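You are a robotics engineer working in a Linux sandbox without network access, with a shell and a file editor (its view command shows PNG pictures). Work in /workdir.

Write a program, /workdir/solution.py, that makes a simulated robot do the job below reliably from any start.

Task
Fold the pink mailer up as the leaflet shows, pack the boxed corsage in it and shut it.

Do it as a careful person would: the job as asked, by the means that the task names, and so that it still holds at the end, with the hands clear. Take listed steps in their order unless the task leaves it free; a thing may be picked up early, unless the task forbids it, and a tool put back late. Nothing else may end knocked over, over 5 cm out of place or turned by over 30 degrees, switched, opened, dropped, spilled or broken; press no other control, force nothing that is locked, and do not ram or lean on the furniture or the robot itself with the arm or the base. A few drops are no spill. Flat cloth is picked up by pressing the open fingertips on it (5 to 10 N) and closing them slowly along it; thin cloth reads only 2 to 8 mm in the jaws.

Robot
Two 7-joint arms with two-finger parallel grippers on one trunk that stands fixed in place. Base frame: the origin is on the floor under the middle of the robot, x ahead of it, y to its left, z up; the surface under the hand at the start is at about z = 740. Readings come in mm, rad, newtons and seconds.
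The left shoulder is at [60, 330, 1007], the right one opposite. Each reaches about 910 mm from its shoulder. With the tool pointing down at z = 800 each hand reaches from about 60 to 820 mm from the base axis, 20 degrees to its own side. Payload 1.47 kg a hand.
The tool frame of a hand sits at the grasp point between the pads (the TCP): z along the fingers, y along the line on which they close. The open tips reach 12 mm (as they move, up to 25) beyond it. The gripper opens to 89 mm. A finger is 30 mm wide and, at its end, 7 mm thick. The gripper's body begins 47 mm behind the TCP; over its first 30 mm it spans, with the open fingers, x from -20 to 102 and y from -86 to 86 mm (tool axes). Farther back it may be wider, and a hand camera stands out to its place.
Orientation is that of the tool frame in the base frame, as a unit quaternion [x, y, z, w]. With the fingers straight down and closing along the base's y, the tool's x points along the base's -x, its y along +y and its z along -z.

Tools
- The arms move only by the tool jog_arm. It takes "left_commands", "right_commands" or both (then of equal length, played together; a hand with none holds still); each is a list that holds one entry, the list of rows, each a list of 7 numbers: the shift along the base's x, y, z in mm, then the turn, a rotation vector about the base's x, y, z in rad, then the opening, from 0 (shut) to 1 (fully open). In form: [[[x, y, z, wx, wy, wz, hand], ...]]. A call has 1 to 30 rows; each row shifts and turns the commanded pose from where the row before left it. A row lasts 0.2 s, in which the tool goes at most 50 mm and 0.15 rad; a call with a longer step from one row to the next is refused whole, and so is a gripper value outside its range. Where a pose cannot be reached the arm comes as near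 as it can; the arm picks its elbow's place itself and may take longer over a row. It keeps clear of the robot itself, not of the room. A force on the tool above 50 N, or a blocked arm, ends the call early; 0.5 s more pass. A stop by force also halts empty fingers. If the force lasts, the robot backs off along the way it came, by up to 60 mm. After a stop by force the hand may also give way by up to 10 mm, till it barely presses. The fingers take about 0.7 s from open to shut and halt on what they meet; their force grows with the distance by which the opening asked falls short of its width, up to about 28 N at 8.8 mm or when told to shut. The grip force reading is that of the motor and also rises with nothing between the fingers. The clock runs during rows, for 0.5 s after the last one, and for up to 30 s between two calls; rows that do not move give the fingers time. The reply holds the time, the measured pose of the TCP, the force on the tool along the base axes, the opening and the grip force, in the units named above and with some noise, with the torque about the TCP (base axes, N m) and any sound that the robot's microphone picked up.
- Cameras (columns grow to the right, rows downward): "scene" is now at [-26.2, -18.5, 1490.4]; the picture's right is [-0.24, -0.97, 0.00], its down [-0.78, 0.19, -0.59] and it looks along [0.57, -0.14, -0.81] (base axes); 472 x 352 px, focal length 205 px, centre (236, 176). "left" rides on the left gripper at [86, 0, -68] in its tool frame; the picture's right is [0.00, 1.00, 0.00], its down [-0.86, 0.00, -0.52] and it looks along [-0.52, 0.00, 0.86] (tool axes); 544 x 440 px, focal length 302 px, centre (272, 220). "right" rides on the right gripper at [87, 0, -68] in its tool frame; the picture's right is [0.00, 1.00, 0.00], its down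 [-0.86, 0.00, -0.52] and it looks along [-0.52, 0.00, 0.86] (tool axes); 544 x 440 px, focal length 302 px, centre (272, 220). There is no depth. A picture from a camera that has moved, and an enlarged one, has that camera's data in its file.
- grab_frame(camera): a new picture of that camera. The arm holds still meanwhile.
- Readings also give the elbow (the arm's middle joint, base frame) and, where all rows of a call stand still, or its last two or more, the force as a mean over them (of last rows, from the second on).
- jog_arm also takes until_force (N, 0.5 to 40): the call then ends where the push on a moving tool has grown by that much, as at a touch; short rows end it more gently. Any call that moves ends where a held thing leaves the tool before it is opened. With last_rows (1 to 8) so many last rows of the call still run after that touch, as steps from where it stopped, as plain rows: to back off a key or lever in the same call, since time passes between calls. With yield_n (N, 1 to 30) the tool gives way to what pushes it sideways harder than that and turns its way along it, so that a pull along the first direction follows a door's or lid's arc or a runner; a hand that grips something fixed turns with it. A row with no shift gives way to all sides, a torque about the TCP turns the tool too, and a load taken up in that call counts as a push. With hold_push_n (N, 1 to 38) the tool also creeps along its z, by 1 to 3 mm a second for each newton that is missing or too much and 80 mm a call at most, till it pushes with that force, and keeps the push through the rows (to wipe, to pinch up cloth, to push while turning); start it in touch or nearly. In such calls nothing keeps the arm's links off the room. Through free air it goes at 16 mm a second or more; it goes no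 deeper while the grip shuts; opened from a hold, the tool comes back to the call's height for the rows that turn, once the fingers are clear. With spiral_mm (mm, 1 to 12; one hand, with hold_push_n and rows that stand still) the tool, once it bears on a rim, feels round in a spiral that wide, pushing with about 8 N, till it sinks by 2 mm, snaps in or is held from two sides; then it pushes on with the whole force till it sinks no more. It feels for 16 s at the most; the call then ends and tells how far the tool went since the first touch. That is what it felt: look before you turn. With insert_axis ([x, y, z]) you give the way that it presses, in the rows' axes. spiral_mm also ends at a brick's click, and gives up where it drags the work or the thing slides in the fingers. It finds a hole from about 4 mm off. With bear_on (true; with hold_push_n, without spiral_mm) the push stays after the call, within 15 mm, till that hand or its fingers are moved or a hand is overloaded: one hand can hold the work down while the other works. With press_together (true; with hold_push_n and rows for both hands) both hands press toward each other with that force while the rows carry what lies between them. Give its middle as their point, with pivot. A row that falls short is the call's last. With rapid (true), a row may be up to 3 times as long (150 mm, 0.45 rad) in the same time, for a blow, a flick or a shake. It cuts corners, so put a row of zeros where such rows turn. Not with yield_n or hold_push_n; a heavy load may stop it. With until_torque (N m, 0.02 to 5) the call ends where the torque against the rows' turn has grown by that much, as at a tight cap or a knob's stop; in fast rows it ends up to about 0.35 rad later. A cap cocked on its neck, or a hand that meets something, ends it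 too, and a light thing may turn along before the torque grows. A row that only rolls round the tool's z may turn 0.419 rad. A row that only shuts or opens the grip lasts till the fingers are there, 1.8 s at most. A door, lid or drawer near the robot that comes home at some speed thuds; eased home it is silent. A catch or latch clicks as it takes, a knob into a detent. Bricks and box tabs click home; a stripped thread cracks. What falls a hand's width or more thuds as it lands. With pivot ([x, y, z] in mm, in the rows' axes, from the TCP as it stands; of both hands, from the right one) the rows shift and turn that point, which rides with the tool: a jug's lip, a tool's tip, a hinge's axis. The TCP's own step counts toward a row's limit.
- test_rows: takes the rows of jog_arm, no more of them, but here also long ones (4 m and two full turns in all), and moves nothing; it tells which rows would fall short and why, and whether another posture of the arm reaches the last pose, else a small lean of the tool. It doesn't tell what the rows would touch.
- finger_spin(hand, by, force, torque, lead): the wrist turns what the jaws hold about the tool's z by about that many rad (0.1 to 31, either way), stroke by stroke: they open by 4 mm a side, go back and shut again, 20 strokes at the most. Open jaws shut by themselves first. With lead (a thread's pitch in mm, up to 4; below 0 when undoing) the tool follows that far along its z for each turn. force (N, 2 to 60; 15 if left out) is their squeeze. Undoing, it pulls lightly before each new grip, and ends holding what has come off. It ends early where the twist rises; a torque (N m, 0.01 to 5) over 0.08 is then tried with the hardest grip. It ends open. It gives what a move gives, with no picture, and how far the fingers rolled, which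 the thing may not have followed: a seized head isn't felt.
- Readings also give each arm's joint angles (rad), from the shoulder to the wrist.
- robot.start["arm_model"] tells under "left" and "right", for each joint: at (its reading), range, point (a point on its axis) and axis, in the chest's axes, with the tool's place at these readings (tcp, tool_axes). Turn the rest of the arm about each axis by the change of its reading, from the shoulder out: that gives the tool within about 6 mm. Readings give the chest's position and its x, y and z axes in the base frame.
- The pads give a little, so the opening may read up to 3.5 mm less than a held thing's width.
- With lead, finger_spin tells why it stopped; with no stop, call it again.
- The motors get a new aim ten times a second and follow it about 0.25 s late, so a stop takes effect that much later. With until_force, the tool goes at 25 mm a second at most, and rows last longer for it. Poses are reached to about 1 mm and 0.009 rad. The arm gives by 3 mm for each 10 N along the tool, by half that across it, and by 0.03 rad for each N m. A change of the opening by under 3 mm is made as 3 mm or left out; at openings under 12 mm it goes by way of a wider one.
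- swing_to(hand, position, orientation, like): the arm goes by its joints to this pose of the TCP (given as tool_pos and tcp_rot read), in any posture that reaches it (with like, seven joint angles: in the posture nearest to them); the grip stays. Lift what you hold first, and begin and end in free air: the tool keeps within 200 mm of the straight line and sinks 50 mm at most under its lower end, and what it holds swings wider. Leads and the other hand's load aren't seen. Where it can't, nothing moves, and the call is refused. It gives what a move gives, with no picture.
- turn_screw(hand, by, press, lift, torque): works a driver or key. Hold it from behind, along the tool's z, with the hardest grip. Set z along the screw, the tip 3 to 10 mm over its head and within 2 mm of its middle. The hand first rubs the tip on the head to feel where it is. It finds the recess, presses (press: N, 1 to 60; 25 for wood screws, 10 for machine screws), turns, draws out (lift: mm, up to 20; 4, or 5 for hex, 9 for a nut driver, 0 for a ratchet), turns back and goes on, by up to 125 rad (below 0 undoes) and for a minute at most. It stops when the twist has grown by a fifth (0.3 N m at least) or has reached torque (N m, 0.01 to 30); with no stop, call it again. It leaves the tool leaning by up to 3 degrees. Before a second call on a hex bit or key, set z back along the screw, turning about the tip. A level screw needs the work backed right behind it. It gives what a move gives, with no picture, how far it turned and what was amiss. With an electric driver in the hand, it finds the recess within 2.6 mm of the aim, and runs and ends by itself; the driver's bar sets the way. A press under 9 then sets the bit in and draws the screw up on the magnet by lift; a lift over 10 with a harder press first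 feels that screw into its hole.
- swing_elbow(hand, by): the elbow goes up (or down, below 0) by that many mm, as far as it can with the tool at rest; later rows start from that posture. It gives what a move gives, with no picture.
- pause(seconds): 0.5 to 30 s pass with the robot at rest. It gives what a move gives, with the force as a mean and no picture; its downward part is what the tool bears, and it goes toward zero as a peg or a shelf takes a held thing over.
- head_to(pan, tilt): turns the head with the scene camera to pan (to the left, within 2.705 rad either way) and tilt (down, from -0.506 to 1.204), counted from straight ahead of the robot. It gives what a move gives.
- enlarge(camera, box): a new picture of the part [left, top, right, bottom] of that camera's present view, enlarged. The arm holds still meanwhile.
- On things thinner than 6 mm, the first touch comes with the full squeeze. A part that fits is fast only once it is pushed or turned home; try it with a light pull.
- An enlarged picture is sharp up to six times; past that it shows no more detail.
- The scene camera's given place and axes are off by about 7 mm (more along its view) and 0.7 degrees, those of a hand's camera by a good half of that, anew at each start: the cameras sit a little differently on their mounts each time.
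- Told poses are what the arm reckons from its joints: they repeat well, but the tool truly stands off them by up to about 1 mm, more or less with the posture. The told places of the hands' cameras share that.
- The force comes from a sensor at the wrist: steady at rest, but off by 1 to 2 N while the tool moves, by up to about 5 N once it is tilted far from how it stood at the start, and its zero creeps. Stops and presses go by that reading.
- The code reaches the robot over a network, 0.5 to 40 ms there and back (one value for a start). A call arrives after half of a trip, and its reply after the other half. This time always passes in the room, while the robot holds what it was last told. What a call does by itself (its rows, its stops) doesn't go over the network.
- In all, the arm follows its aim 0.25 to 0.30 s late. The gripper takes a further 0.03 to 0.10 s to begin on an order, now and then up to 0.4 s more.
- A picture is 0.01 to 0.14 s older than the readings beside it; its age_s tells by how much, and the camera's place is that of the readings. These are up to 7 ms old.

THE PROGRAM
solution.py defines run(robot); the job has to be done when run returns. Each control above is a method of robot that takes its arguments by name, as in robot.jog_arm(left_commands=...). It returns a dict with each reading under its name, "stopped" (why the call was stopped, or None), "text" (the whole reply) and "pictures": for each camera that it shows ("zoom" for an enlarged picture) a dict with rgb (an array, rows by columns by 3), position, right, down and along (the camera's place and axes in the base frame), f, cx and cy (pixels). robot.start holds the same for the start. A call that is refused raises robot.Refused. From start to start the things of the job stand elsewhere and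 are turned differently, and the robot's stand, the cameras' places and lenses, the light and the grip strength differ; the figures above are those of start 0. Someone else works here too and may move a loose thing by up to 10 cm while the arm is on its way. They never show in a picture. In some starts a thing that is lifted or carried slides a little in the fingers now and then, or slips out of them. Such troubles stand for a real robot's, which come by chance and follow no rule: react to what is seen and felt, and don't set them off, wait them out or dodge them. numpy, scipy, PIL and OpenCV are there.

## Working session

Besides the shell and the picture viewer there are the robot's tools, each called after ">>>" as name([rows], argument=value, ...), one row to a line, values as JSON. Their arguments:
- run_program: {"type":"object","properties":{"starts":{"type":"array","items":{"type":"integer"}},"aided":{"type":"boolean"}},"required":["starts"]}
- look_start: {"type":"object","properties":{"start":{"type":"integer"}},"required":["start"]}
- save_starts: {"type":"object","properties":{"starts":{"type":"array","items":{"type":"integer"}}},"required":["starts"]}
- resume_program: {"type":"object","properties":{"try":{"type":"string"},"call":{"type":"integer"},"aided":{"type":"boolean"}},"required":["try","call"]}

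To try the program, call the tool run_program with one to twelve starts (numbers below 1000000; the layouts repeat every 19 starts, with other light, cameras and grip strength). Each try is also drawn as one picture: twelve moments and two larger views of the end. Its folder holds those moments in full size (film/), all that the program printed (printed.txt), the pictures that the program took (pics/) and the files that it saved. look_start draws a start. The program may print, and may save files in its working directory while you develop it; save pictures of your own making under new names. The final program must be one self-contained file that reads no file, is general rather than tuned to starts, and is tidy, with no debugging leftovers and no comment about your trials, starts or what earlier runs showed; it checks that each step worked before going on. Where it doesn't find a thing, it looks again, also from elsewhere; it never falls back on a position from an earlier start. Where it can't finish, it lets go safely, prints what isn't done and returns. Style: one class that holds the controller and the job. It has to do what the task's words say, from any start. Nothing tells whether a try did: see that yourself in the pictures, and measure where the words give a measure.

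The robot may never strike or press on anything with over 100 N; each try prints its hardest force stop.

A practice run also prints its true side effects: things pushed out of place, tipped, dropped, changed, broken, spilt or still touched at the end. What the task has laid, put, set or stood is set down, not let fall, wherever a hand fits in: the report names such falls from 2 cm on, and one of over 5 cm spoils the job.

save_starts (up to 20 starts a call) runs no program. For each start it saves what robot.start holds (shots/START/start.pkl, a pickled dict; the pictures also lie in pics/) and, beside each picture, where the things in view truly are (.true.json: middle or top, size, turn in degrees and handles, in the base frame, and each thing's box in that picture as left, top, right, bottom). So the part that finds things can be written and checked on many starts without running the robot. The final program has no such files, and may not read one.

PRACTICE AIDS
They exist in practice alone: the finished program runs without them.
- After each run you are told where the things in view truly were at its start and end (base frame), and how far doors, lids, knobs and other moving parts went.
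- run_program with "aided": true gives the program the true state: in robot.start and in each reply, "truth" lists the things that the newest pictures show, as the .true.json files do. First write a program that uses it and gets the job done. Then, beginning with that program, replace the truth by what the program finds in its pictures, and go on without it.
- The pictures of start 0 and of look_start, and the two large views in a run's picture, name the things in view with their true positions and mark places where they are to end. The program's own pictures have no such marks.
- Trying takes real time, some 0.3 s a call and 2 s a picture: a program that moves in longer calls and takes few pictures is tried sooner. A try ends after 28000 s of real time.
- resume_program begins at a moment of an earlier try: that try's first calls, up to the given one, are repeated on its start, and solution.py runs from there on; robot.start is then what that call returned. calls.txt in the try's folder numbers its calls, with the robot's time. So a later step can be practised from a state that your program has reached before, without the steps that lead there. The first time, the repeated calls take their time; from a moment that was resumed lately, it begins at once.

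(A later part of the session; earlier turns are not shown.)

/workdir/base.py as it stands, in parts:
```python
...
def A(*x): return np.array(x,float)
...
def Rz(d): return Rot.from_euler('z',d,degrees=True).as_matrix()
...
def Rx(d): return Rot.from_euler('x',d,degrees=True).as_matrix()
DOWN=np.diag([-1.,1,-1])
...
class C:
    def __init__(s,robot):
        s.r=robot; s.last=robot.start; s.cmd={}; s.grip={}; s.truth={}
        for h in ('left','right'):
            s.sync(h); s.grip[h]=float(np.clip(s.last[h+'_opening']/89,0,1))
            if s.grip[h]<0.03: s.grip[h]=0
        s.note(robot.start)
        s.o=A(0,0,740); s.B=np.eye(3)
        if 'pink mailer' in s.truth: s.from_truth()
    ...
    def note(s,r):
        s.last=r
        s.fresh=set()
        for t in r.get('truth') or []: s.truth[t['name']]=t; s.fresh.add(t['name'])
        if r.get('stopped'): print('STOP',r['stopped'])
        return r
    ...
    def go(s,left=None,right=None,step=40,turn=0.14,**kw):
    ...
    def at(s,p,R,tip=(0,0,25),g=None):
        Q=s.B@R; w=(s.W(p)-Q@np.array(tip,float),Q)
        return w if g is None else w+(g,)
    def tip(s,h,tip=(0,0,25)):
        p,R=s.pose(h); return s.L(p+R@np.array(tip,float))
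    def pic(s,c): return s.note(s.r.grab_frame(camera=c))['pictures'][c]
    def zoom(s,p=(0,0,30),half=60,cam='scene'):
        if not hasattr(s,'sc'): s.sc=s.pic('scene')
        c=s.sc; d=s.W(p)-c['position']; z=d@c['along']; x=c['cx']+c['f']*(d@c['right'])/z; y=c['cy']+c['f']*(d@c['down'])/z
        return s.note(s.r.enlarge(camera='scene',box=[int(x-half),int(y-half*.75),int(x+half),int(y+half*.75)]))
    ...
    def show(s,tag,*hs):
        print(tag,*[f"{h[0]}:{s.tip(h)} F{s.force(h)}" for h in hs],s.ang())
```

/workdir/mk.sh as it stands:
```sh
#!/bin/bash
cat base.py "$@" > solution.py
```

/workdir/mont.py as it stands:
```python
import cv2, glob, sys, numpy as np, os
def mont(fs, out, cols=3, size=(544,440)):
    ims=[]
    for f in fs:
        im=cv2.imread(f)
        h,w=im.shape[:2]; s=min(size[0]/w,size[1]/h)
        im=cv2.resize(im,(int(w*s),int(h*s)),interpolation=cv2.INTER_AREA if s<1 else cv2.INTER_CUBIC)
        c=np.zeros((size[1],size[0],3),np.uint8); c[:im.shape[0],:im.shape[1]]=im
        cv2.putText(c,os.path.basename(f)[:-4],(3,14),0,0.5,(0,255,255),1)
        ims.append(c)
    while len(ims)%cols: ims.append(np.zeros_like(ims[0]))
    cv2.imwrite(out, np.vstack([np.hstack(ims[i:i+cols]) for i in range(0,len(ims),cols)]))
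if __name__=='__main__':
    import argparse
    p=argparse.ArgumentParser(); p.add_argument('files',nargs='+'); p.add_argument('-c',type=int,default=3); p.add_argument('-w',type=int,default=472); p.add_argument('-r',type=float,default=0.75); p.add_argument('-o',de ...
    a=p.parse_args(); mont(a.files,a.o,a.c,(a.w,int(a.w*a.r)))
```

>>> run_program(starts=[7], aided=true)

```text
start 7: the program ran to its end; ended at 68 s after 46 calls; force stops 0; side effects: mailer right inner is still touched; picture: runs/004_start7/film.png
truly, at the start (base frame, mm): pink mailer middle [315.0, 138.0, 741.0], turned -87.0 degrees; boxed corsage middle [470.0, -75.0, 757.0], turned -123.0 degrees; pink mailer inside top [319.0, 138.0, 743.0], turned -87.0 degrees; pink mailer right lid wing middle [490.0, 43.0, 741.0], turned to 0.0 degrees (shut 90.0, open 0.0); pink mailer right back ear middle [404.0, 27.0, 741.0], turned to 0.0 degrees (shut 90.0, open 0.0); pink mailer left back ear middle [394.0, 257.0, 741.0], turned to 0.0 degrees (shut 90.0, open 0.0); pink mailer left lid wing middle [481.0, 250.0, 741.0], turned to 0.0 degrees (shut 90.0, open 0.0); pink mailer left inner wall middle [306.0, 326.0, 741.0], turned to 0.0 degrees (shut 90.0, open 0.0); pink mailer right inner wall middle [323.0, -50.0, 741.0], turned to 0.0 degrees (shut 90.0, open 0.0); pink mailer left wall top middle [307.0, 294.0, 741.0], turned to 0.0 degrees (shut 90.0, open 0.0); pink mailer right wall top middle [322.0, -17.0, 741.0], turned to 0.0 degrees (shut 90.0, open 0.0); pink mailer left outer wall middle [309.0, 261.0, 741.0], turned to -0.0 degrees (shut 90.0, open 0.0); pink mailer right outer wall middle [320.0, 15.0, 741.0], turned to -0.0 degrees (shut 90.0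, open 0.0); mailer leaflet middle [738.0, 122.0, 873.0], turned -104.0 degrees; pink mailer lid middle [485.0, 146.0, 741.0], turned to -0.0 degrees (shut 90.0, open 0.0); pink mailer tuck flap middle [565.0, 150.0, 741.0], turned to -0.0 degrees (shut 90.0, open 0.0)
truly, at the end (base frame, mm): pink mailer middle [315.0, 138.0, 741.0], turned -87.0 degrees; boxed corsage middle [470.0, -75.0, 757.0], turned -123.0 degrees; pink mailer inside top [319.0, 138.0, 743.0], turned -87.0 degrees; pink mailer right inner wall middle [323.0, -50.0, 741.0], turned to -0.0 degrees (shut 90.0, open 0.0); pink mailer right wall top middle [322.0, -17.0, 741.0], turned to 0.0 degrees (shut 90.0, open 0.0); pink mailer right outer wall middle [320.0, 15.0, 741.0], turned to -0.0 degrees (shut 90.0, open 0.0); pink mailer right back ear middle [405.0, 27.0, 741.0], turned to 0.0 degrees (shut 90.0, open 0.0); pink mailer right front ear middle [235.0, 20.0, 741.0], turned to -0.0 degrees (shut 90.0, open 0.0); pink mailer left lid wing middle [481.0, 250.0, 741.0], turned to 0.0 degrees (shut 90.0, open 0.0); pink mailer left back ear middle [394.0, 257.0, 741.0], turned to 0.0 degrees (shut 90.0, open 0.0); pink mailer right lid wing middle [491.0, 43.0, 741.0], turned to 0.0 degrees (shut 90.0, open 0.0); pink mailer lid middle [485.0, 146.0, 741.0], turned to 0.0 degrees (shut 90.0, open 0.0); pink mailer back wall middle [401.0, 142.0, 741.0], turned to -0.0 degrees (shut 90.0, open 0.0); pink mailer left outer wall middle [309.0, 261.0, 741.0], turned to -0.0 degrees (shut 90.0, open 0.0); pink mailer left wall top middle [307.0, 294.0, 741.0], turned to -0.0 degrees (shut 90.0, open 0.0); pink mailer tuck flap middle [566.0, 150.0, 741.0], turned to -0.0 degrees (shut 90.0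, open 0.0)
truly, parts that move: pink mailer right lid wing turns from 90 (shut) to 0 (open) degrees: 0 at the start, 0 to 0 on the way, 0 at the end; pink mailer right back ear turns from 90 (shut) to 0 (open) degrees: 0 at the start, 0 to 0 on the way, 0 at the end; pink mailer left back ear turns from 90 (shut) to 0 (open) degrees: 0 at the start, 0 to 0 on the way, 0 at the end; pink mailer left lid wing turns from 90 (shut) to 0 (open) degrees: 0 at the start, 0 to 0 on the way, 0 at the end; pink mailer left inner wall turns from 90 (shut) to 0 (open) degrees: 0 at the start, 0 to 0 on the way, 0 at the end; pink mailer right inner wall turns from 90 (shut) to 0 (open) degrees: 0 at the start, 0 to 0 on the way, -0 at the end; pink mailer left wall top turns from 90 (shut) to 0 (open) degrees: 0 at the start, 0 to 0 on the way, -0 at the end; pink mailer right wall top turns from 90 (shut) to 0 (open) degrees: 0 at the start, 0 to 0 on the way, 0 at the end
: the arm was blocked (forearm on something outside); the commanded pose is now the measured one
STOP stopped in row 2 (right hand): the arm was blocked; the commanded pose is now the measured one
free [347.8 -42.9 816.2] [347.8 -42.9 816.2] [ 0.1 -0.   0. ] 44.8
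STOP stopped in row 17 (right hand): the arm was blocked (forearm on something outside); the commanded pose is now the measured one
0.5 [342.4 -49.5 808.5] [-0.1 -0.3  0.1]
0.5 [342.5 -49.4 808.5] [-0.1 -0.1 -0.1]
STOP stopped in row 2 (right hand): the arm was blocked; the commanded pose is now the measured one
STOP stopped in row 2 (right hand): the arm was blocked (forearm on something outside); the commanded pose is now the measured one
free [338.2 -55.2 806. ] [338.2 -55.2 806. ] [-0.1  0.1 -0.1] 66.9
STOP stopped in row 14 (right hand): the arm was blocked (forearm on something outside); the commanded pose is now the measured one
0.75 [334.4 -59.9 799.9] [-0.2  0.  -0.1]
0.75 [334.5 -59.8 799.9] [-0.1  0.2 -0.3]
STOP stopped in row 2 (right hand): the arm was blocked (forearm on something outside); the commanded pose is now the measured one
STOP stopped in row 3 (right hand): the arm was blocked; the commanded pose is now the measured one
free [327.8 -89.9 787.7] [327.8 -89.9 787.7] [ 0.1  0.1 -0.1] 89.0
STOP stopped in row 19 (right hand): the force on the tool changed by as much as was asked; the commanded pose now lies on the row's line, as far along as the tool got
1 [ 328.5 -123.   754.7] [-0.2 -0.2  0.9]
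1 [ 328.5 -122.9  754.7] [-0.2  0.3  0.7]
clock: 67.7
left_tool_pos: [450.0, 248.9, 950.2]
left_tcp_rot: [-0.5, 0.501, -0.499, -0.5]
left_contact_force: [1.5, 0.9, -1.0]
left_mean force: [1.59, 0.93, -1.18]
left_wrist_torque: [-0.04, -0.04, -0.21]
left_opening: 89.0
left_grip_force: 0.0
left_joint angles: [1.504, -0.949, -1.833, 2.337, 0.632, 1.15, -2.224]
left_elbow: [94.1, 579.0, 1166.0]
right_tool_pos: [328.5, -122.9, 754.7]
right_tcp_rot: [-0.024, 1.0, 0.003, 0.0]
right_contact_force: [-0.2, 0.3, 0.7]
right_mean force: [-0.1, 0.03, 0.69]
right_wrist_torque: [0.01, -0.02, 0.0]
right_opening: 89.0
right_grip_force: 0.8
right_joint angles: [-0.735, 0.304, 1.264, 2.684, -0.693, 0.456, -2.037]
right_elbow: [169.9, -362.0, 1281.8]
right joints allow a turn about the tool's z of: [5.411, -1.396]
chest position: [0.1, 0.2, 1007.1]
chest axes: [[1.0, 0.0, 0.0], [0.0, 1.0, 0.0], [0.0, 0.0, 1.0]]
head pan, tilt: [0.127, 1.063]
hardest press of base, trunk or arm so far: 64 N
stops so far: 30
```

```bash
cd /workdir && d=$(ls -d runs/* | tail -1); cat $d/printed.txt | grep -v chest; python3 mont.py -c 2 -w 800 -r 0.8 $(ls $d/pics/*left.png | tail -4)
```

```text
clock: 4.9
left_tool_pos: [450.0, 250.6, 949.7]
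left_tcp_rot: [0.499, -0.501, 0.499, 0.501]
left_contact_force: [1.5, 0.6, -1.4]
left_wrist_torque: [-0.08, -0.04, -0.23]
left_opening: 89.0
left_grip_force: 0.1
left_joint angles: [1.506, -0.948, -1.84, 2.334, 0.634, 1.157, -2.224]
left_elbow: [94.9, 578.8, 1166.0]
right_tool_pos: [449.5, -29.8, 860.5]
right_tcp_rot: [0.001, 1.0, -0.001, 0.002]
right_contact_force: [-0.4, -0.1, 0.1]
right_wrist_torque: [0.02, -0.05, 0.01]
right_opening: 0.0
right_grip_force: 19.4
right_joint angles: [0.344, 0.218, 0.325, 2.11, -0.099, 0.824, -2.41]
right_elbow: [160.3, -276.0, 1282.0]
left joints allow a turn about the tool's z of: [1.745, -5.585]
right joints allow a turn about the tool's z of: [5.585, -0.698]
head pan, tilt: [0.127, 1.063]
STOP stopped in row 11 (right hand): the arm was blocked; the commanded pose is now the measured one
taken
STOP stopped in row 2 (right hand): the arm was blocked (forearm on something outside); the commanded pose is now the measured one
STOP stopped in row 3 (right hand): the arm was blocked; the commanded pose is now the measured one
STOP stopped in row 3 (right hand): the arm was blocked (forearm on something outside); the commanded pose is now the measured one
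pre r:[ 120.2 -154.1  101.1] F[ 0.1 -0.1  0. ]  | box [ 0.4 -0.2  1. ] y-87.0 t0
[441.5 -10.3 866.1]
STOP stopped in row 2 (right hand): the arm was blocked; the commanded pose is now the measured one
[438.   -9.4 865. ] [438.   -9.4 865. ] [ 0.2 -0.  -0.2]
STOP stopped in row 2 (right hand): the arm was blocked; the commanded pose is now the measured one
[433.5  -7.6 864. ] [433.5  -7.6 864. ] [0.1 0.2 0.3]
STOP stopped in row 2 (right hand): the arm was blocked; the commanded pose is now the measured one
[430.2  -6.1 863.5] [430.2  -6.1 863.5] [ 0.1 -0.  -0.1]
STOP stopped in row 2 (right hand): the arm was blocked (forearm on something outside); the commanded pose is now the measured one
[425.5  -5.1 862.4] [425.5  -5.1 862.4] [-0.2  0.1 -0.1]
STOP stopped in row 2 (right hand): the arm was blocked (forearm on something outside); the commanded pose is now the measured one
[421.2  -4.4 861.8] [421.2  -4.4 861.8] [0.1 0.1 0. ]
STOP stopped in row 2 (right hand): the arm was blocked; the commanded pose is now the measured one
[415.8  -2.8 860.5] [415.8  -2.8 860.5] [-0.3 -0.3  0. ]
STOP stopped in row 2 (right hand): the arm was blocked; the commanded pose is now the measured one
[412.9  -2.  859.3] [412.9  -2.  859.3] [-0.  -0.2 -0.3]
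STOP stopped in row 2 (right hand): the arm was blocked (forearm on something outside); the commanded pose is now the measured one
[407.4  -1.  858.9] [407.4  -1.  858.9] [0. 0. 0.]
STOP stopped in row 2 (right hand): the arm was blocked; the commanded pose is now the measured one
[403.5   0.5 857.6] [403.5   0.5 857.6] [ 0.1 -0.  -0.3]
STOP stopped in row 2 (right hand): the arm was blocked; the commanded pose is now the measured one
[398.9   1.8 857. ] [398.9   1.8 857. ] [-0.1 -0.1 -0.1]
STOP stopped in row 2 (right hand): the arm was blocked (forearm on something outside); the commanded pose is now the measured one
[392.8   3.  856.3] [392.8   3.  856.3] [ 0.1 -0.2 -0.2]
STOP stopped in row 3 (right hand): the arm was blocked (forearm on something outside); the commanded pose is now the measured one
[386.5  -6.8 848.5] [386.5  -6.8 848.5] [-0.1  0.1 -0.2]
[386.5  -6.8 848.5] [386.5  -6.8 848.5] [-0.  -0.2  0.1]
[386.5  -6.8 848.5] [386.5  -6.7 848.5] [-0.  -0.1  0. ]
[386.5  -6.8 848.5] [386.5  -6.7 848.5] [ 0.1 -0.   0.2]
STOP stopped in row 2 (right hand): the arm was blocked (forearm on something outside); the commanded pose is now the measured one
STOP stopped in row 3 (right hand): the arm was blocked; the commanded pose is now the measured one
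free [371.8 -27.8 833.4] [371.8 -27.8 833.4] [ 0.1 -0.   0.1] 12.8
STOP stopped in row 18 (right hand): the arm was blocked (forearm on something outside); the commanded pose is now the measured one
0.15 [362.9 -32.4 825.4] [-0.1  0.3 -0.2]
0.15 [362.9 -32.4 825.5] [ 0.   0.1 -0.1]
STOP stopped in row 2 (right hand): the arm was blocked; the commanded pose is now the measured one
STOP stopped in row 2 (right hand): the arm was blocked; the commanded pose is now the measured one
free [358.  -33.7 823.9] [358.  -33.7 823.9] [ 0.1 -0.1  0.2] 22.1
STOP stopped in row 14 (right hand): the arm was blocked; the commanded pose is now the measured one
0.25 [352.5 -37.8 819.4] [-0.1  0.1  0.1]
0.25 [352.7 -37.8 819.4] [0.  0.2 0. ]
STOP stopped in row 2 (right hand): the arm was blocked (forearm on something outside); the commanded pose is now the measured one
STOP stopped in row 2 (right hand): the arm was blocked; the commanded pose is now the measured one
free [347.8 -42.9 816.2] [347.8 -42.9 816.2] [ 0.1 -0.   0. ] 44.8
STOP stopped in row 17 (right hand): the arm was blocked (forearm on something outside); the commanded pose is now the measured one
0.5 [342.4 -49.5 808.5] [-0.1 -0.3  0.1]
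0.5 [342.5 -49.4 808.5] [-0.1 -0.1 -0.1]
STOP stopped in row 2 (right hand): the arm was blocked; the commanded pose is now the measured one
STOP stopped in row 2 (right hand): the arm was blocked (forearm on something outside); the commanded pose is now the measured one
free [338.2 -55.2 806. ] [338.2 -55.2 806. ] [-0.1  0.1 -0.1] 66.9
STOP stopped in row 14 (right hand): the arm was blocked (forearm on something outside); the commanded pose is now the measured one
0.75 [334.4 -59.9 799.9] [-0.2  0.  -0.1]
0.75 [334.5 -59.8 799.9] [-0.1  0.2 -0.3]
STOP stopped in row 2 (right hand): the arm was blocked (forearm on something outside); the commanded pose is now the measured one
STOP stopped in row 3 (right hand): the arm was blocked; the commanded pose is now the measured one
free [327.8 -89.9 787.7] [327.8 -89.9 787.7] [ 0.1  0.1 -0.1] 89.0
STOP stopped in row 19 (right hand): the force on the tool changed by as much as was asked; the commanded pose now lies on the row's line, as far along as the tool got
1 [ 328.5 -123.   754.7] [-0.2 -0.2  0.9]
1 [ 328.5 -122.9  754.7] [-0.2  0.3  0.7]
clock: 67.7
left_tool_pos: [450.0, 248.9, 950.2]
left_tcp_rot: [-0.5, 0.501, -0.499, -0.5]
left_contact_force: [1.5, 0.9, -1.0]
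left_mean force: [1.59, 0.93, -1.18]
left_wrist_torque: [-0.04, -0.04, -0.21]
left_opening: 89.0
left_grip_force: 0.0
left_joint angles: [1.504, -0.949, -1.833, 2.337, 0.632, 1.15, -2.224]
left_elbow: [94.1, 579.0, 1166.0]
right_tool_pos: [328.5, -122.9, 754.7]
right_tcp_rot: [-0.024, 1.0, 0.003, 0.0]
right_contact_force: [-0.2, 0.3, 0.7]
right_mean force: [-0.1, 0.03, 0.69]
right_wrist_torque: [0.01, -0.02, 0.0]
right_opening: 89.0
right_grip_force: 0.8
right_joint angles: [-0.735, 0.304, 1.264, 2.684, -0.693, 0.456, -2.037]
right_elbow: [169.9, -362.0, 1281.8]
right joints allow a turn about the tool's z of: [5.411, -1.396]
head pan, tilt: [0.127, 1.063]
hardest press of base, trunk or arm so far: 64 N
stops so far: 30
```

View /workdir/pics/z.png

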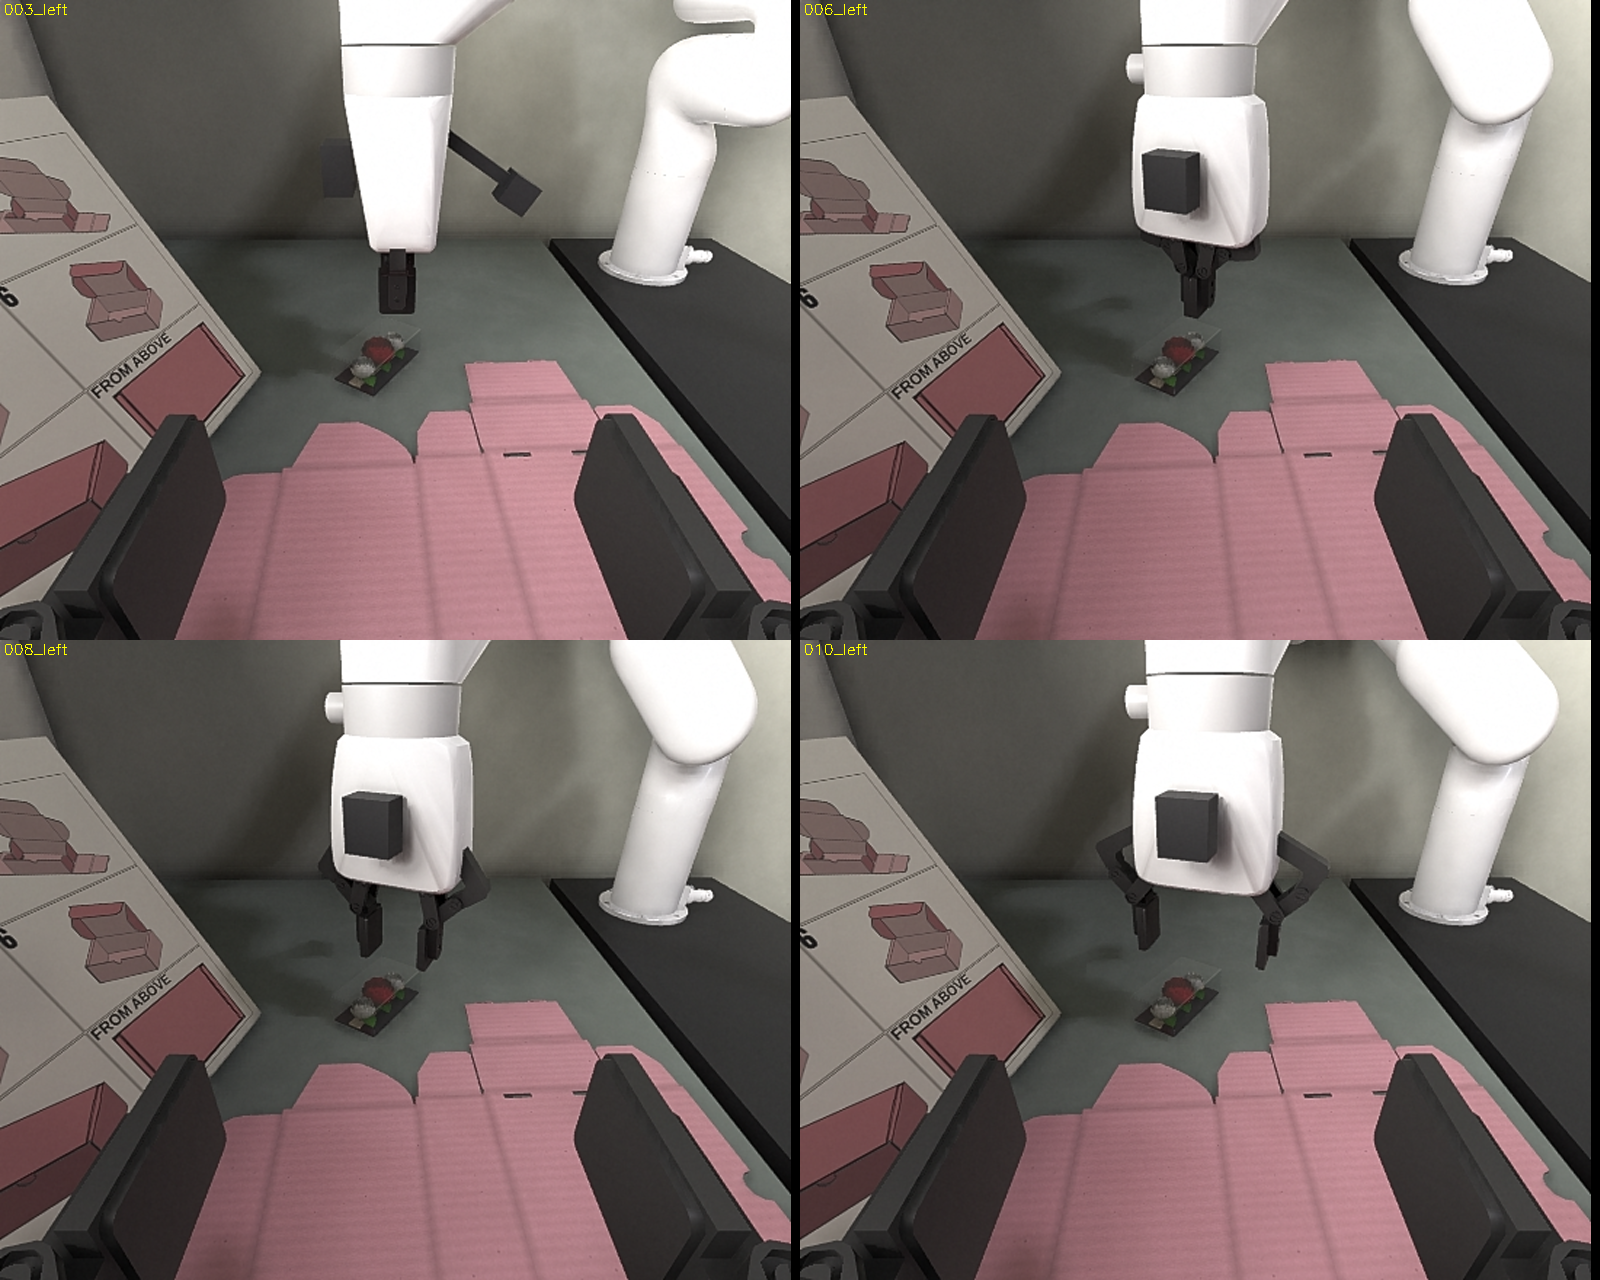

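View /workdir/runs/004_start7/film.png

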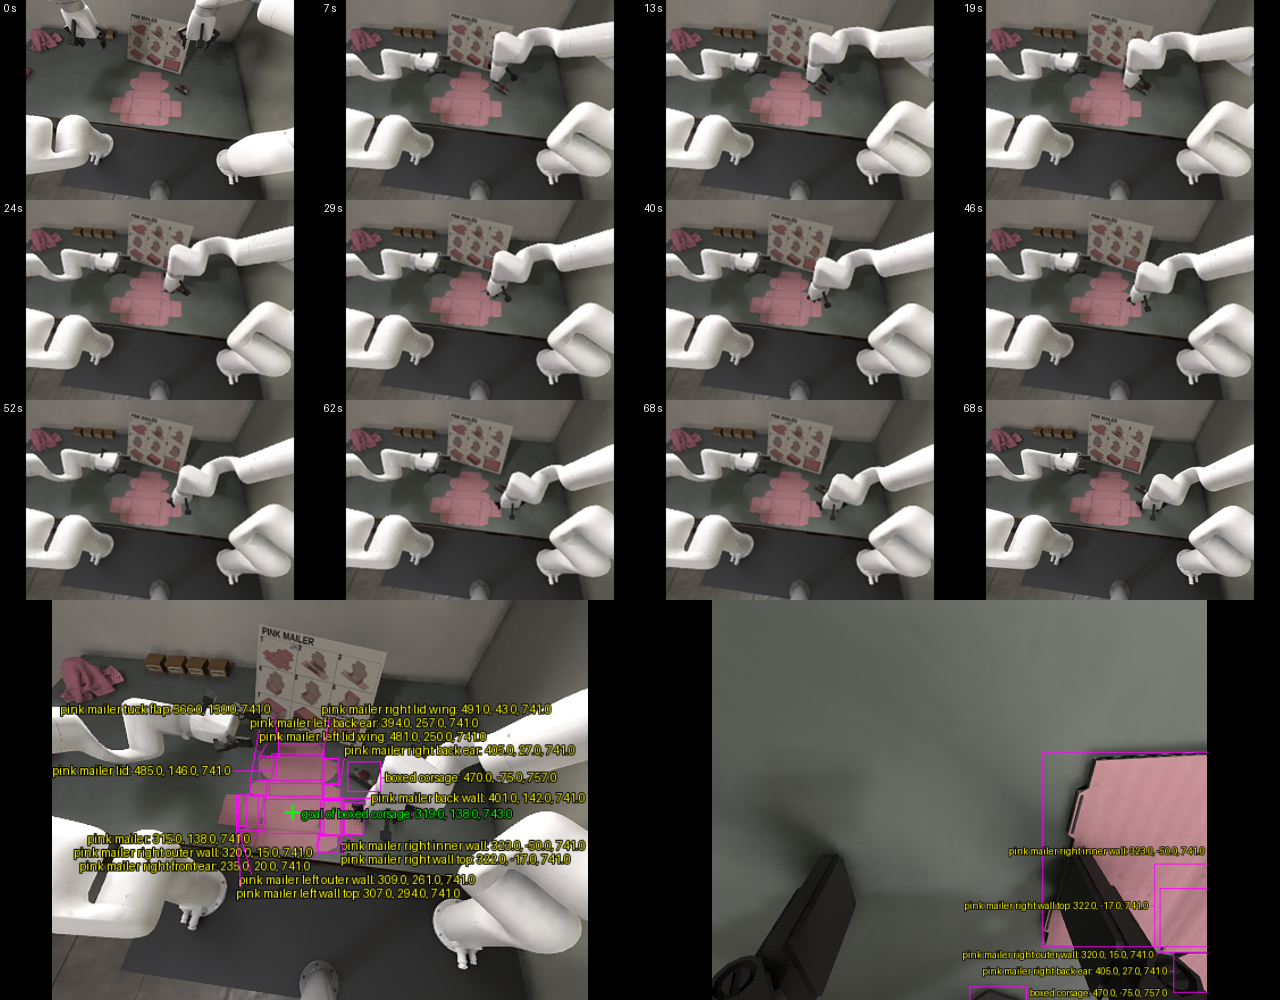

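```bash
cd /workdir
cat > e2.py <<'EOF'
def run(robot):
    c=C(robot)
    RL=Rx(-30)@Rz(0)@DOWN
    c.go(left=[c.at((30,70,60),RL,g=0)],right=[c.at((-135,-40,40),DOWN,g=0)])
    c.sc=c.pic('scene')
    c.go(right=[c.at((-135,-40,6),DOWN)])
    c.go(right=[c.at((-135,-40,-3),DOWN)],step=1,until_force=2)
    c.show('table','right'); 
    c.go(right=[c.cmd['right']]*2); c.show('table','right'); zt=c.tip('right')[2]
    c.go(left=[c.at((30,70,12),RL)])
    c.go(left=[c.cmd['left']]*8,hold_push_n=10,bear_on=True); c.show('hold','left'); print(c.last['text'][:300])
    c.go(right=[c.at((-135,-40,zt+.7),DOWN)]*2); c.show('up','right','left')
    c.go(right=[c.at((-125,-40,zt+.7),DOWN)],step=0.5,until_force=3); c.show('edge','right','left')
    c.go(right=[c.cmd['right']]*2); c.show('edge','right','left')
    c.zoom()
    p0=c.tip('right')
    for th in [2,4,8,12,16,20,25,30,40,50,60]:
        r=59; t=np.radians(th)
        p=p0+A(r-(r-0.3)*np.cos(t),0,(r-0.3)*np.sin(t))
        c.go(right=[c.at(p,DOWN)]*3,step=2); c.show(f'th{th}','right','left')
    c.zoom()
    for th in [60,75,90,105,120,135,150]:
        t=np.radians(th); r=48
        p=A(-56.5-15-r*np.cos(t)-1.5*np.sin(t),-40,1.5+r*np.sin(t)-1.5*np.cos(t))
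        c.go(right=[c.at(p,DOWN)]*3,step=3); c.show(f'th{th}','right')
        t=np.radians(th-55); 
        p=A(-56.5-15-r*np.cos(t)-1.5*np.sin(t)-8,-40,1.5+r*np.sin(t)-1.5*np.cos(t)+5)
        c.go(right=[c.at(p,DOWN)]*3,step=5); c.show(f'   back','right')
    c.zoom()
    for i in range(3):
        c.note(robot.pause(seconds=10)); c.show('wait')
EOF
./mk.sh e2.py
```

```text
(no output)
```

>>> run_program(starts=[4], aided=true)

```text
start 4: the program crashed; ended at 15 s after 11 calls; force stops 0; side effects: mailer is still touched; picture: runs/005_start4/film.png
truly, at the start (base frame, mm): pink mailer middle [467.0, 86.0, 741.0], turned -88.0 degrees; boxed corsage middle [622.0, -156.0, 757.0], turned -15.0 degrees; pink mailer inside top [471.0, 87.0, 743.0], turned -88.0 degrees; pink mailer left front ear middle [377.0, 197.0, 741.0], turned to -0.0 degrees (shut 90.0, open 0.0); pink mailer right inner wall middle [475.0, -102.0, 741.0], turned to 0.0 degrees (shut 90.0, open 0.0); pink mailer left wall top middle [460.0, 242.0, 741.0], turned to 0.0 degrees (shut 90.0, open 0.0); pink mailer left outer wall middle [461.0, 209.0, 741.0], turned to -0.0 degrees (shut 90.0, open 0.0); pink mailer right wall top middle [473.0, -69.0, 741.0], turned to 0.0 degrees (shut 90.0, open 0.0); pink mailer left inner wall middle [459.0, 274.0, 741.0], turned to 0.0 degrees (shut 90.0, open 0.0); pink mailer right outer wall middle [472.0, -37.0, 741.0], turned to -0.0 degrees (shut 90.0, open 0.0); pink mailer right front ear middle [387.0, -32.0, 741.0], turned to -0.0 degrees (shut 90.0, open 0.0); pink mailer left back ear middle [546.0, 205.0, 741.0], turned to 0.0 degrees (shut 90.0, open 0.0); pink mailer front wall middle [381.0, 83.0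, 741.0], turned to 0.0 degrees (shut 90.0, open 0.0); pink mailer right back ear middle [556.0, -25.0, 741.0], turned to 0.0 degrees (shut 90.0, open 0.0); pink mailer back wall middle [553.0, 90.0, 741.0], turned to -0.0 degrees (shut 90.0, open 0.0); pink mailer left lid wing middle [633.0, 197.0, 741.0], turned to 0.0 degrees (shut 90.0, open 0.0)
truly, at the end (base frame, mm): pink mailer middle [469.0, 85.0, 741.0], turned -87.0 degrees; boxed corsage middle [622.0, -156.0, 757.0], turned -15.0 degrees; pink mailer inside top [473.0, 85.0, 743.0], turned -87.0 degrees; pink mailer left outer wall middle [463.0, 208.0, 741.0], turned to 0.0 degrees (shut 90.0, open 0.0); pink mailer front wall middle [384.0, 80.0, 742.0], turned to 0.2 degrees (shut 90.0, open 0.0); pink mailer left back ear middle [548.0, 204.0, 742.0], turned to 0.0 degrees (shut 90.0, open 0.0); pink mailer left wall top middle [461.0, 240.0, 742.0], turned to -0.0 degrees (shut 90.0, open 0.0); pink mailer right front ear middle [391.0, -34.0, 742.0], turned to -0.0 degrees (shut 90.0, open 0.0); pink mailer back wall middle [555.0, 89.0, 741.0], turned to 0.0 degrees (shut 90.0, open 0.0); pink mailer left inner wall middle [460.0, 273.0, 742.0], turned to -0.0 degrees (shut 90.0, open 0.0); pink mailer left front ear middle [379.0, 195.0, 742.0], turned to 0.0 degrees (shut 90.0, open 0.0); pink mailer left lid wing middle [635.0, 197.0, 741.0], turned to 0.0 degrees (shut 90.0, open 0.0); pink mailer right outer wall middle [476.0, -38.0, 742.0], turned to 0.1 degrees (shut 90.0, open 0.0); pink mailer lid middle [639.0, 94.0, 742.0], turned to -0.0 degrees (shut 90.0, open 0.0); pink mailer right wall top middle [477.0, -71.0, 742.0], turned to -0.0 degrees (shut 90.0, open 0.0); pink mailer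 right back ear middle [560.0, -26.0, 742.0], turned to -0.0 degrees (shut 90.0, open 0.0)
truly, parts that move: pink mailer left front ear turns from 90 (shut) to 0 (open) degrees: -0 at the start, -0 to -0 on the way, 0 at the end; pink mailer right inner wall turns from 90 (shut) to 0 (open) degrees: 0 at the start, 0 to 0 on the way, -0 at the end; pink mailer left wall top turns from 90 (shut) to 0 (open) degrees: 0 at the start, 0 to 0 on the way, -0 at the end; pink mailer left outer wall turns from 90 (shut) to 0 (open) degrees: -0 at the start, -0 to -0 on the way, 0 at the end; pink mailer right wall top turns from 90 (shut) to 0 (open) degrees: 0 at the start, 0 to 0 on the way, -0 at the end; pink mailer left inner wall turns from 90 (shut) to 0 (open) degrees: 0 at the start, 0 to 0 on the way, -0 at the end; pink mailer right outer wall turns from 90 (shut) to 0 (open) degrees: -0 at the start, -0 to 0.1 on the way, 0.1 at the end; pink mailer right front ear turns from 90 (shut) to 0 (open) degrees: -0 at the start, -0 to -0 on the way, -0 at the end
STOP stopped in row 9 (right hand): the force on the tool changed by as much as was asked; the commanded pose now lies on the row's line, as far along as the tool got
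table r:[-135.5  -40.1   -0.9] F[-0.1  0.3  0.5]  | box [ 0.3 -0.3  1. ] y-88.0 t0
table r:[-135.5  -40.1   -0.9] F[0.  0.3 0.1]  | box [ 0.3 -0.3  1. ] y-88.0 t0
hold l:[32.  63.5  3.8] F[-2.   3.4  9.8]  | box [ 1.2 -1.4  1. ] y-88.0 t0
clock: 9.2
left_tool_pos: [495.2, 163.6, 765.4]
left_tcp_rot: [-0.02, 0.966, -0.259, 0.009]
left_contact_force: [-2.1, 3.3, 9.8]
left_mean force: [-1.26, 2.12, 6.57]
left_still pressing with: 10
left_wrist_torque: [-0.09, 0.12, -0.06]
left_opening: 0.0
left_grip_force: 16.0
left_joint angles: [2.157
up r:[-134.7  -40.2   -0.8] F[0. 0. 0.] l:[32.  63.4  3.8] F[-1.9  3.3  9.7]  | box [ 1.2 -1.4  1. ] y-88.0 t0
STOP stopped in row 19 (right hand): the force on the tool changed by as much as was asked; the commanded pose now lies on the row's line, as far along as the tool got
edge r:[-127.4  -41.3    0. ] F[ 0.1  0.2 -0.1] l:[32.8 62.9  3.7] F[-0.5  1.7  9.1]  | box [ 2.2 -1.4  1. ] y-87.0 t0
edge r:[-127.4  -40.3   -0.2] F[0.3 0.2 0. ] l:[32.8 62.9  3.5] F[-0.8  2.6 10.8]  | box [ 2.2 -1.4  1. ] y-87.0 t0
Traceback (most recent call last):
  File "solution.py", line 96, in run
    p0=c.tip('right')
  File "solution.py", line 67, in tip
    p,R=s.pose(h); return s.L(p+R@np.array(tip,float))
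        ~~~~~~^^^
  File "solution.py", line 33, in pose
    def pose(s,h): return np.array(s.last[h+'_tool_pos'],float),Rot.from_quat(s.last[h+'_tcp_rot']).as_matrix()
                                   ~~~~~~^^^^^^^^^^^^^^^
KeyError: 'right_tool_pos'
```

```bash
cd /workdir && d=$(ls -d runs/* | tail -1); head -30 $d/printed.txt | grep -v chest; python3 mont.py -c 3 $(ls $d/pics/*zoom.png | tail -6)
```

```text
STOP stopped in row 9 (right hand): the force on the tool changed by as much as was asked; the commanded pose now lies on the row's line, as far along as the tool got
table r:[-135.5  -40.1   -0.9] F[-0.1  0.3  0.5]  | box [ 0.3 -0.3  1. ] y-88.0 t0
table r:[-135.5  -40.1   -0.9] F[0.  0.3 0.1]  | box [ 0.3 -0.3  1. ] y-88.0 t0
hold l:[32.  63.5  3.8] F[-2.   3.4  9.8]  | box [ 1.2 -1.4  1. ] y-88.0 t0
clock: 9.2
left_tool_pos: [495.2, 163.6, 765.4]
left_tcp_rot: [-0.02, 0.966, -0.259, 0.009]
left_contact_force: [-2.1, 3.3, 9.8]
left_mean force: [-1.26, 2.12, 6.57]
left_still pressing with: 10
left_wrist_torque: [-0.09, 0.12, -0.06]
left_opening: 0.0
left_grip_force: 16.0
left_joint angles: [2.157
up r:[-134.7  -40.2   -0.8] F[0. 0. 0.] l:[32.  63.4  3.8] F[-1.9  3.3  9.7]  | box [ 1.2 -1.4  1. ] y-88.0 t0
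STOP stopped in row 19 (right hand): the force on the tool changed by as much as was asked; the commanded pose now lies on the row's line, as far along as the tool got
edge r:[-127.4  -41.3    0. ] F[ 0.1  0.2 -0.1] l:[32.8 62.9  3.7] F[-0.5  1.7  9.1]  | box [ 2.2 -1.4  1. ] y-87.0 t0
edge r:[-127.4  -40.3   -0.2] F[0.3 0.2 0. ] l:[32.8 62.9  3.5] F[-0.8  2.6 10.8]  | box [ 2.2 -1.4  1. ] y-87.0 t0
Traceback (most recent call last):
  File "solution.py", line 96, in run
    p0=c.tip('right')
  File "solution.py", line 67, in tip
    p,R=s.pose(h); return s.L(p+R@np.array(tip,float))
        ~~~~~~^^^
  File "solution.py", line 33, in pose
    def pose(s,h): return np.array(s.last[h+'_tool_pos'],float),Rot.from_quat(s.last[h+'_tcp_rot']).as_matrix()
```

View /workdir/pics/z.png

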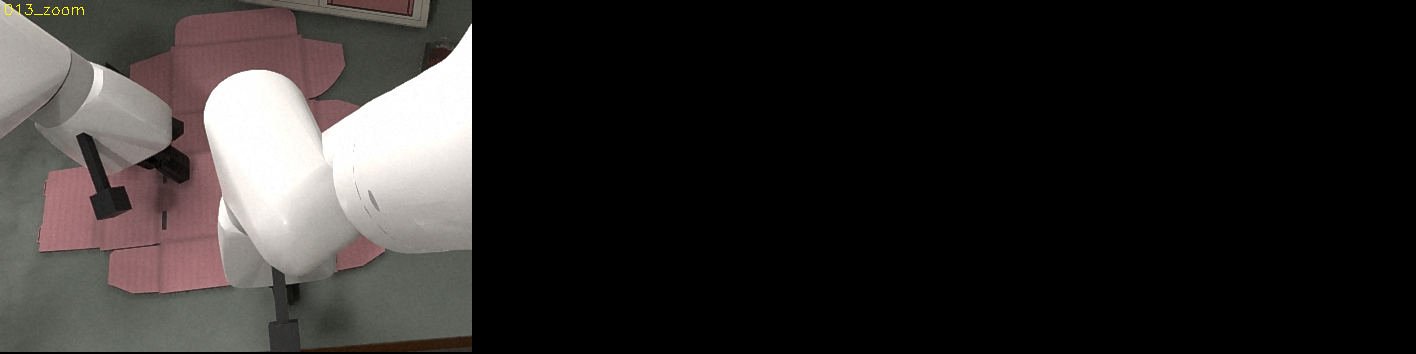

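```bash
cd /workdir && python3 - <<'EOF'
s=open('base.py').read()
s=s.replace("        s.last=r\n        s.fresh","        if 'left_tool_pos' in r: s.last=r\n        s.fresh")
s=s.replace("        if r.get('stopped'): print('STOP',r['stopped'])","        if r.get('stopped') and 'as much as was asked' not in r['stopped']: print('STOP',r['stopped'][:110])")
open('base.py','w').write(s)
EOF
cat > e2.py <<'EOF'
def run(robot):
    c=C(robot)
    RL=Rx(-20)@Rz(0)@DOWN
    c.go(left=[c.at((35,40,60),RL,g=0)],right=[c.at((-135,-30,40),DOWN,g=0)])
    c.go(right=[c.at((-135,-30,6),DOWN)])
    c.go(right=[c.at((-135,-30,-3),DOWN)],step=1,until_force=2)
    c.show('table','right'); 
    c.go(left=[c.at((35,40,9),RL)])
    c.go(left=[c.at((35,40,-3),RL)],step=1,until_force=12); c.show('hold','left'); 
    c.go(left=[c.at((35,40,-0.5),RL)]*2); c.show('hold','left'); 
    z=0.3
    c.go(right=[c.at((-135,-30,2),DOWN)]*2); c.show('up','right','left')
    c.go(right=[c.at((-133,-30,z),DOWN)]*2); c.show('up','right','left')
    for u in (-131,-130,-129,-128):
        c.go(right=[c.at((u,-30,z),DOWN)]*2,step=0.5); c.show('edge','right','left')
    c.pic('right')
    p0=A(-128,-30,z)
    for th in [2,4,8,12,16,20,25,30,40,50,60]:
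        r=59; t=np.radians(th)
        p=p0+A(r-(r-0.3)*np.cos(t),0,(r-0.3)*np.sin(t))
        c.go(right=[c.at(p,DOWN)]*3,step=2); c.show(f'th{th}','right','left')
    c.pic('right')
    for th in [60,75,90,105,120,135,150]:
        t=np.radians(th); r=48
        p=A(-56.5-15-r*np.cos(t)-1.5*np.sin(t),-30,1.5+r*np.sin(t)-1.5*np.cos(t))
        c.go(right=[c.at(p,DOWN)]*3,step=3); c.show(f'th{th}','right')
        t=np.radians(max(th-65,15)); 
        p=A(-56.5-15-r*np.cos(t)-1.5*np.sin(t)-5,-30,1.5+r*np.sin(t)-1.5*np.cos(t))
        c.go(right=[c.at(p,DOWN)]*3,step=5); c.show(f'   back','right')
    c.pic('right')
    for i in range(3):
        c.note(robot.pause(seconds=10)); c.show('wait')
EOF
./mk.sh e2.py
```

```text
(no output)
```

>>> run_program(starts=[4], aided=true)

```text
start 4: the program ran to its end; ended at 123 s after 43 calls; force stops 0; side effects: mailer is still touched; picture: runs/006_start4/film.png
truly, at the start (base frame, mm): pink mailer middle [467.0, 86.0, 741.0], turned -88.0 degrees; boxed corsage middle [622.0, -156.0, 757.0], turned -15.0 degrees; pink mailer inside top [471.0, 87.0, 743.0], turned -88.0 degrees; pink mailer left front ear middle [377.0, 197.0, 741.0], turned to -0.0 degrees (shut 90.0, open 0.0); pink mailer right inner wall middle [475.0, -102.0, 741.0], turned to 0.0 degrees (shut 90.0, open 0.0); pink mailer left wall top middle [460.0, 242.0, 741.0], turned to 0.0 degrees (shut 90.0, open 0.0); pink mailer left outer wall middle [461.0, 209.0, 741.0], turned to -0.0 degrees (shut 90.0, open 0.0); pink mailer right wall top middle [473.0, -69.0, 741.0], turned to 0.0 degrees (shut 90.0, open 0.0); pink mailer left inner wall middle [459.0, 274.0, 741.0], turned to 0.0 degrees (shut 90.0, open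 0.0); pink mailer right outer wall middle [472.0, -37.0, 741.0], turned to -0.0 degrees (shut 90.0, open 0.0); pink mailer right front ear middle [387.0, -32.0, 741.0], turned to -0.0 degrees (shut 90.0, open 0.0); pink mailer left back ear middle [546.0, 205.0, 741.0], turned to 0.0 degrees (shut 90.0, open 0.0); pink mailer front wall middle [381.0, 83.0, 741.0], turned to 0.0 degrees (shut 90.0, open 0.0); pink mailer right back ear middle [556.0, -25.0, 741.0], turned to 0.0 degrees (shut 90.0, open 0.0); pink mailer back wall middle [553.0, 90.0, 741.0], turned to -0.0 degrees (shut 90.0, open 0.0); pink mailer left lid wing middle [633.0, 197.0, 741.0], turned to 0.0 degrees (shut 90.0, open 0.0)
truly, at the end (base frame, mm): pink mailer middle [468.0, 86.0, 741.0], turned -87.0 degrees; boxed corsage middle [622.0, -156.0, 757.0], turned -15.0 degrees; pink mailer inside top [472.0, 86.0, 743.0], turned -87.0 degrees; pink mailer back wall middle [554.0, 90.0, 741.0], turned to 0.0 degrees (shut 90.0, open 0.0); pink mailer front wall middle [383.0, 82.0, 742.0], turned to 0.0 degrees (shut 90.0, open 0.0); pink mailer left outer wall middle [462.0, 209.0, 741.0], turned to 0.0 degrees (shut 90.0, open 0.0); pink mailer left back ear middle [547.0, 204.0, 742.0], turned to 0.0 degrees (shut 90.0, open 0.0); pink mailer right front ear middle [389.0, -33.0, 742.0], turned to -0.0 degrees (shut 90.0, open 0.0); pink mailer left wall top middle [461.0, 241.0, 742.0], turned to -0.0 degrees (shut 90.0, open 0.0); pink mailer left front ear middle [378.0, 196.0, 742.0], turned to 0.0 degrees (shut 90.0, open 0.0); pink mailer right outer wall middle [474.0, -37.0, 742.0], turned to 0.0 degrees (shut 90.0, open 0.0); pink mailer lid middle [639.0, 94.0, 742.0], turned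 to -0.0 degrees (shut 90.0, open 0.0); pink mailer left inner wall middle [459.0, 274.0, 742.0], turned to -0.0 degrees (shut 90.0, open 0.0); pink mailer left lid wing middle [634.0, 197.0, 741.0], turned to 0.0 degrees (shut 90.0, open 0.0); pink mailer right wall top middle [476.0, -70.0, 742.0], turned to -0.0 degrees (shut 90.0, open 0.0); pink mailer right back ear middle [558.0, -25.0, 742.0], turned to 0.0 degrees (shut 90.0, open 0.0)
truly, parts that move: pink mailer left front ear turns from 90 (shut) to 0 (open) degrees: -0 at the start, -0 to -0 on the way, 0 at the end; pink mailer right inner wall turns from 90 (shut) to 0 (open) degrees: 0 at the start, 0 to 0 on the way, 0 at the end; pink mailer left wall top turns from 90 (shut) to 0 (open) degrees: 0 at the start, 0 to 0 on the way, -0 at the end; pink mailer left outer wall turns from 90 (shut) to 0 (open) degrees: -0 at the start, -0 to -0 on the way, 0 at the end; pink mailer right wall top turns from 90 (shut) to 0 (open) degrees: 0 at the start, 0 to 0 on the way, -0 at the end; pink mailer left inner wall turns from 90 (shut) to 0 (open) degrees: 0 at the start, 0 to 0 on the way, -0 at the end; pink mailer right outer wall turns from 90 (shut) to 0 (open) degrees: -0 at the start, -0 to -0 on the way, 0 at the end; pink mailer right front ear turns from 90 (shut) to 0 (open) degrees: -0 at the start, -0 to -0 on the way, -0 at the end
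1  0. ] l:[36.2 38.8  3.1] F[-1.6  1.5  9.4]  | box [ 1.3 -0.4  1. ] y-87.0 t0
th4 r:[-127.7  -30.6    4.5] F[ 0.1 -0.  -0.2] l:[36.2 38.8  3.1] F[-1.5  1.5  9.3]  | box [ 1.3 -0.4  1. ] y-87.0 t0
th8 r:[-126.9  -30.7    8. ] F[0.1 0.1 0. ] l:[36.2 38.8  3.1] F[-1.5  1.5  9.5]  | box [ 1.3 -0.4  1. ] y-87.0 t0
th12 r:[-126.1  -30.3   12.4] F[ 0.1  0.1 -0.2] l:[36.3 38.8  3.1] F[-1.4  1.4  9.4]  | box [ 1.3 -0.4  1. ] y-87.0 t0
th16 r:[-125.8  -30.5   16.1] F[ 0.2 -0.   0. ] l:[36.3 38.8  3.1] F[-1.3  1.6  9.5]  | box [ 1.3 -0.4  1. ] y-87.0 t0
th20 r:[-124.3  -30.    20.4] F[ 0.3 -0.  -0.1] l:[36.3 38.8  3.1] F[-1.2  1.5  9.4]  | box [ 1.3 -0.4  1. ] y-87.0 t0
th25 r:[-122.2  -30.4   25.1] F[ 0.2 -0.   0.1] l:[36.3 38.8  3.1] F[-1.3  1.5  9.3]  | box [ 1.3 -0.4  1. ] y-87.0 t0
th30 r:[-120.4  -30.7   29.2] F[ 0.1 -0.  -0.2] l:[36.3 38.7  3.1] F[-1.3  1.5  9.4]  | box [ 1.3 -0.4  1. ] y-87.0 t0
th40 r:[-113.8  -31.3   37.9] F[ 0.1 -0.  -0.1] l:[36.3 38.7  3.1] F[-1.2  1.4  9.4]  | box [ 1.3 -0.4  1. ] y-87.0 t0
th50 r:[-107.4  -30.5   45.2] F[0.  0.1 0. ] l:[36.4 38.7  3.1] F[-1.2  1.3  9.3]  | box [ 1.3 -0.4  1. ] y-87.0 t0
th60 r:[-98.5 -30.2  51.4] F[0.2 0.1 0.3] l:[36.4 38.7  3.1] F[-1.2  1.3  9.4]  | box [ 1.3 -0.4  1. ] y-87.0 t0
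th60 r:[-96.9 -30.3  42.4] F[-0.1  0.   0. ]  | box [ 1.3 -0.4  1. ] y-87.0 t0
   back r:[-123.6  -29.9   13.4] F[ 0.3  0.1 -0.1]  | box [ 1.3 -0.4  1. ] y-87.0 t0
th75 r:[-85.7 -29.7  47.2] F[0.1 0.1 0. ]  | box [ 1.3 -0.4  1. ] y-87.0 t0
   back r:[-123.3  -30.7   11.8] F[0.  0.1 0.2]  | box [ 1.3 -0.4  1. ] y-87.0 t0
th90 r:[-72.5 -30.4  49.8] F[0.2 0.2 0.1]  | box [ 1.3 -0.4  1. ] y-87.0 t0
   back r:[-120.5  -30.7   21.4] F[ 0.3  0.1 -0.2]  | box [ 1.3 -0.4  1. ] y-87.0 t0
th105 r:[-60.6 -31.3  48.7] F[-0.1  0.2 -0.2]  | box [ 1.3 -0.4  1. ] y-87.0 t0
   back r:[-114.7  -31.5   31.3] F[0.2 0.5 0. ]  | box [ 1.3 -0.4  1. ] y-87.0 t0
th120 r:[-50.1 -31.8  43.2] F[ 0.2  0.4 -0.1]  | box [ 1.3 -0.4  1. ] y-87.0 t0
   back r:[-106.7  -31.6   39.1] F[0.3 0.2 0. ]  | box [ 1.3 -0.4  1. ] y-87.0 t0
th135 r:[-40.2 -31.9  34.8] F[ 0.1 -0.   0.1]  | box [ 1.3 -0.4  1. ] y-87.0 t0
   back r:[-95.1 -32.4  45. ] F[0.6 0.1 0. ]  | box [ 1.3 -0.4  1. ] y-87.0 t0
th150 r:[-30.9 -33.3  26.6] F[ 0.4  0.1 -0.2]  | box [ 1.3 -0.4  1. ] y-87.0 t0
   back r:[-82.2 -32.8  49. ] F[ 0.2  0.3 -0.2]  | box [ 1.3 -0.4  1. ] y-87.0 t0
wait  | box [ 1.3 -0.4  1. ] y-87.0 t0
wait  | box [ 1.3 -0.4  1. ] y-87.0 t0
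wait  | box [ 1.3 -0.4  1. ] y-87.0 t0
```

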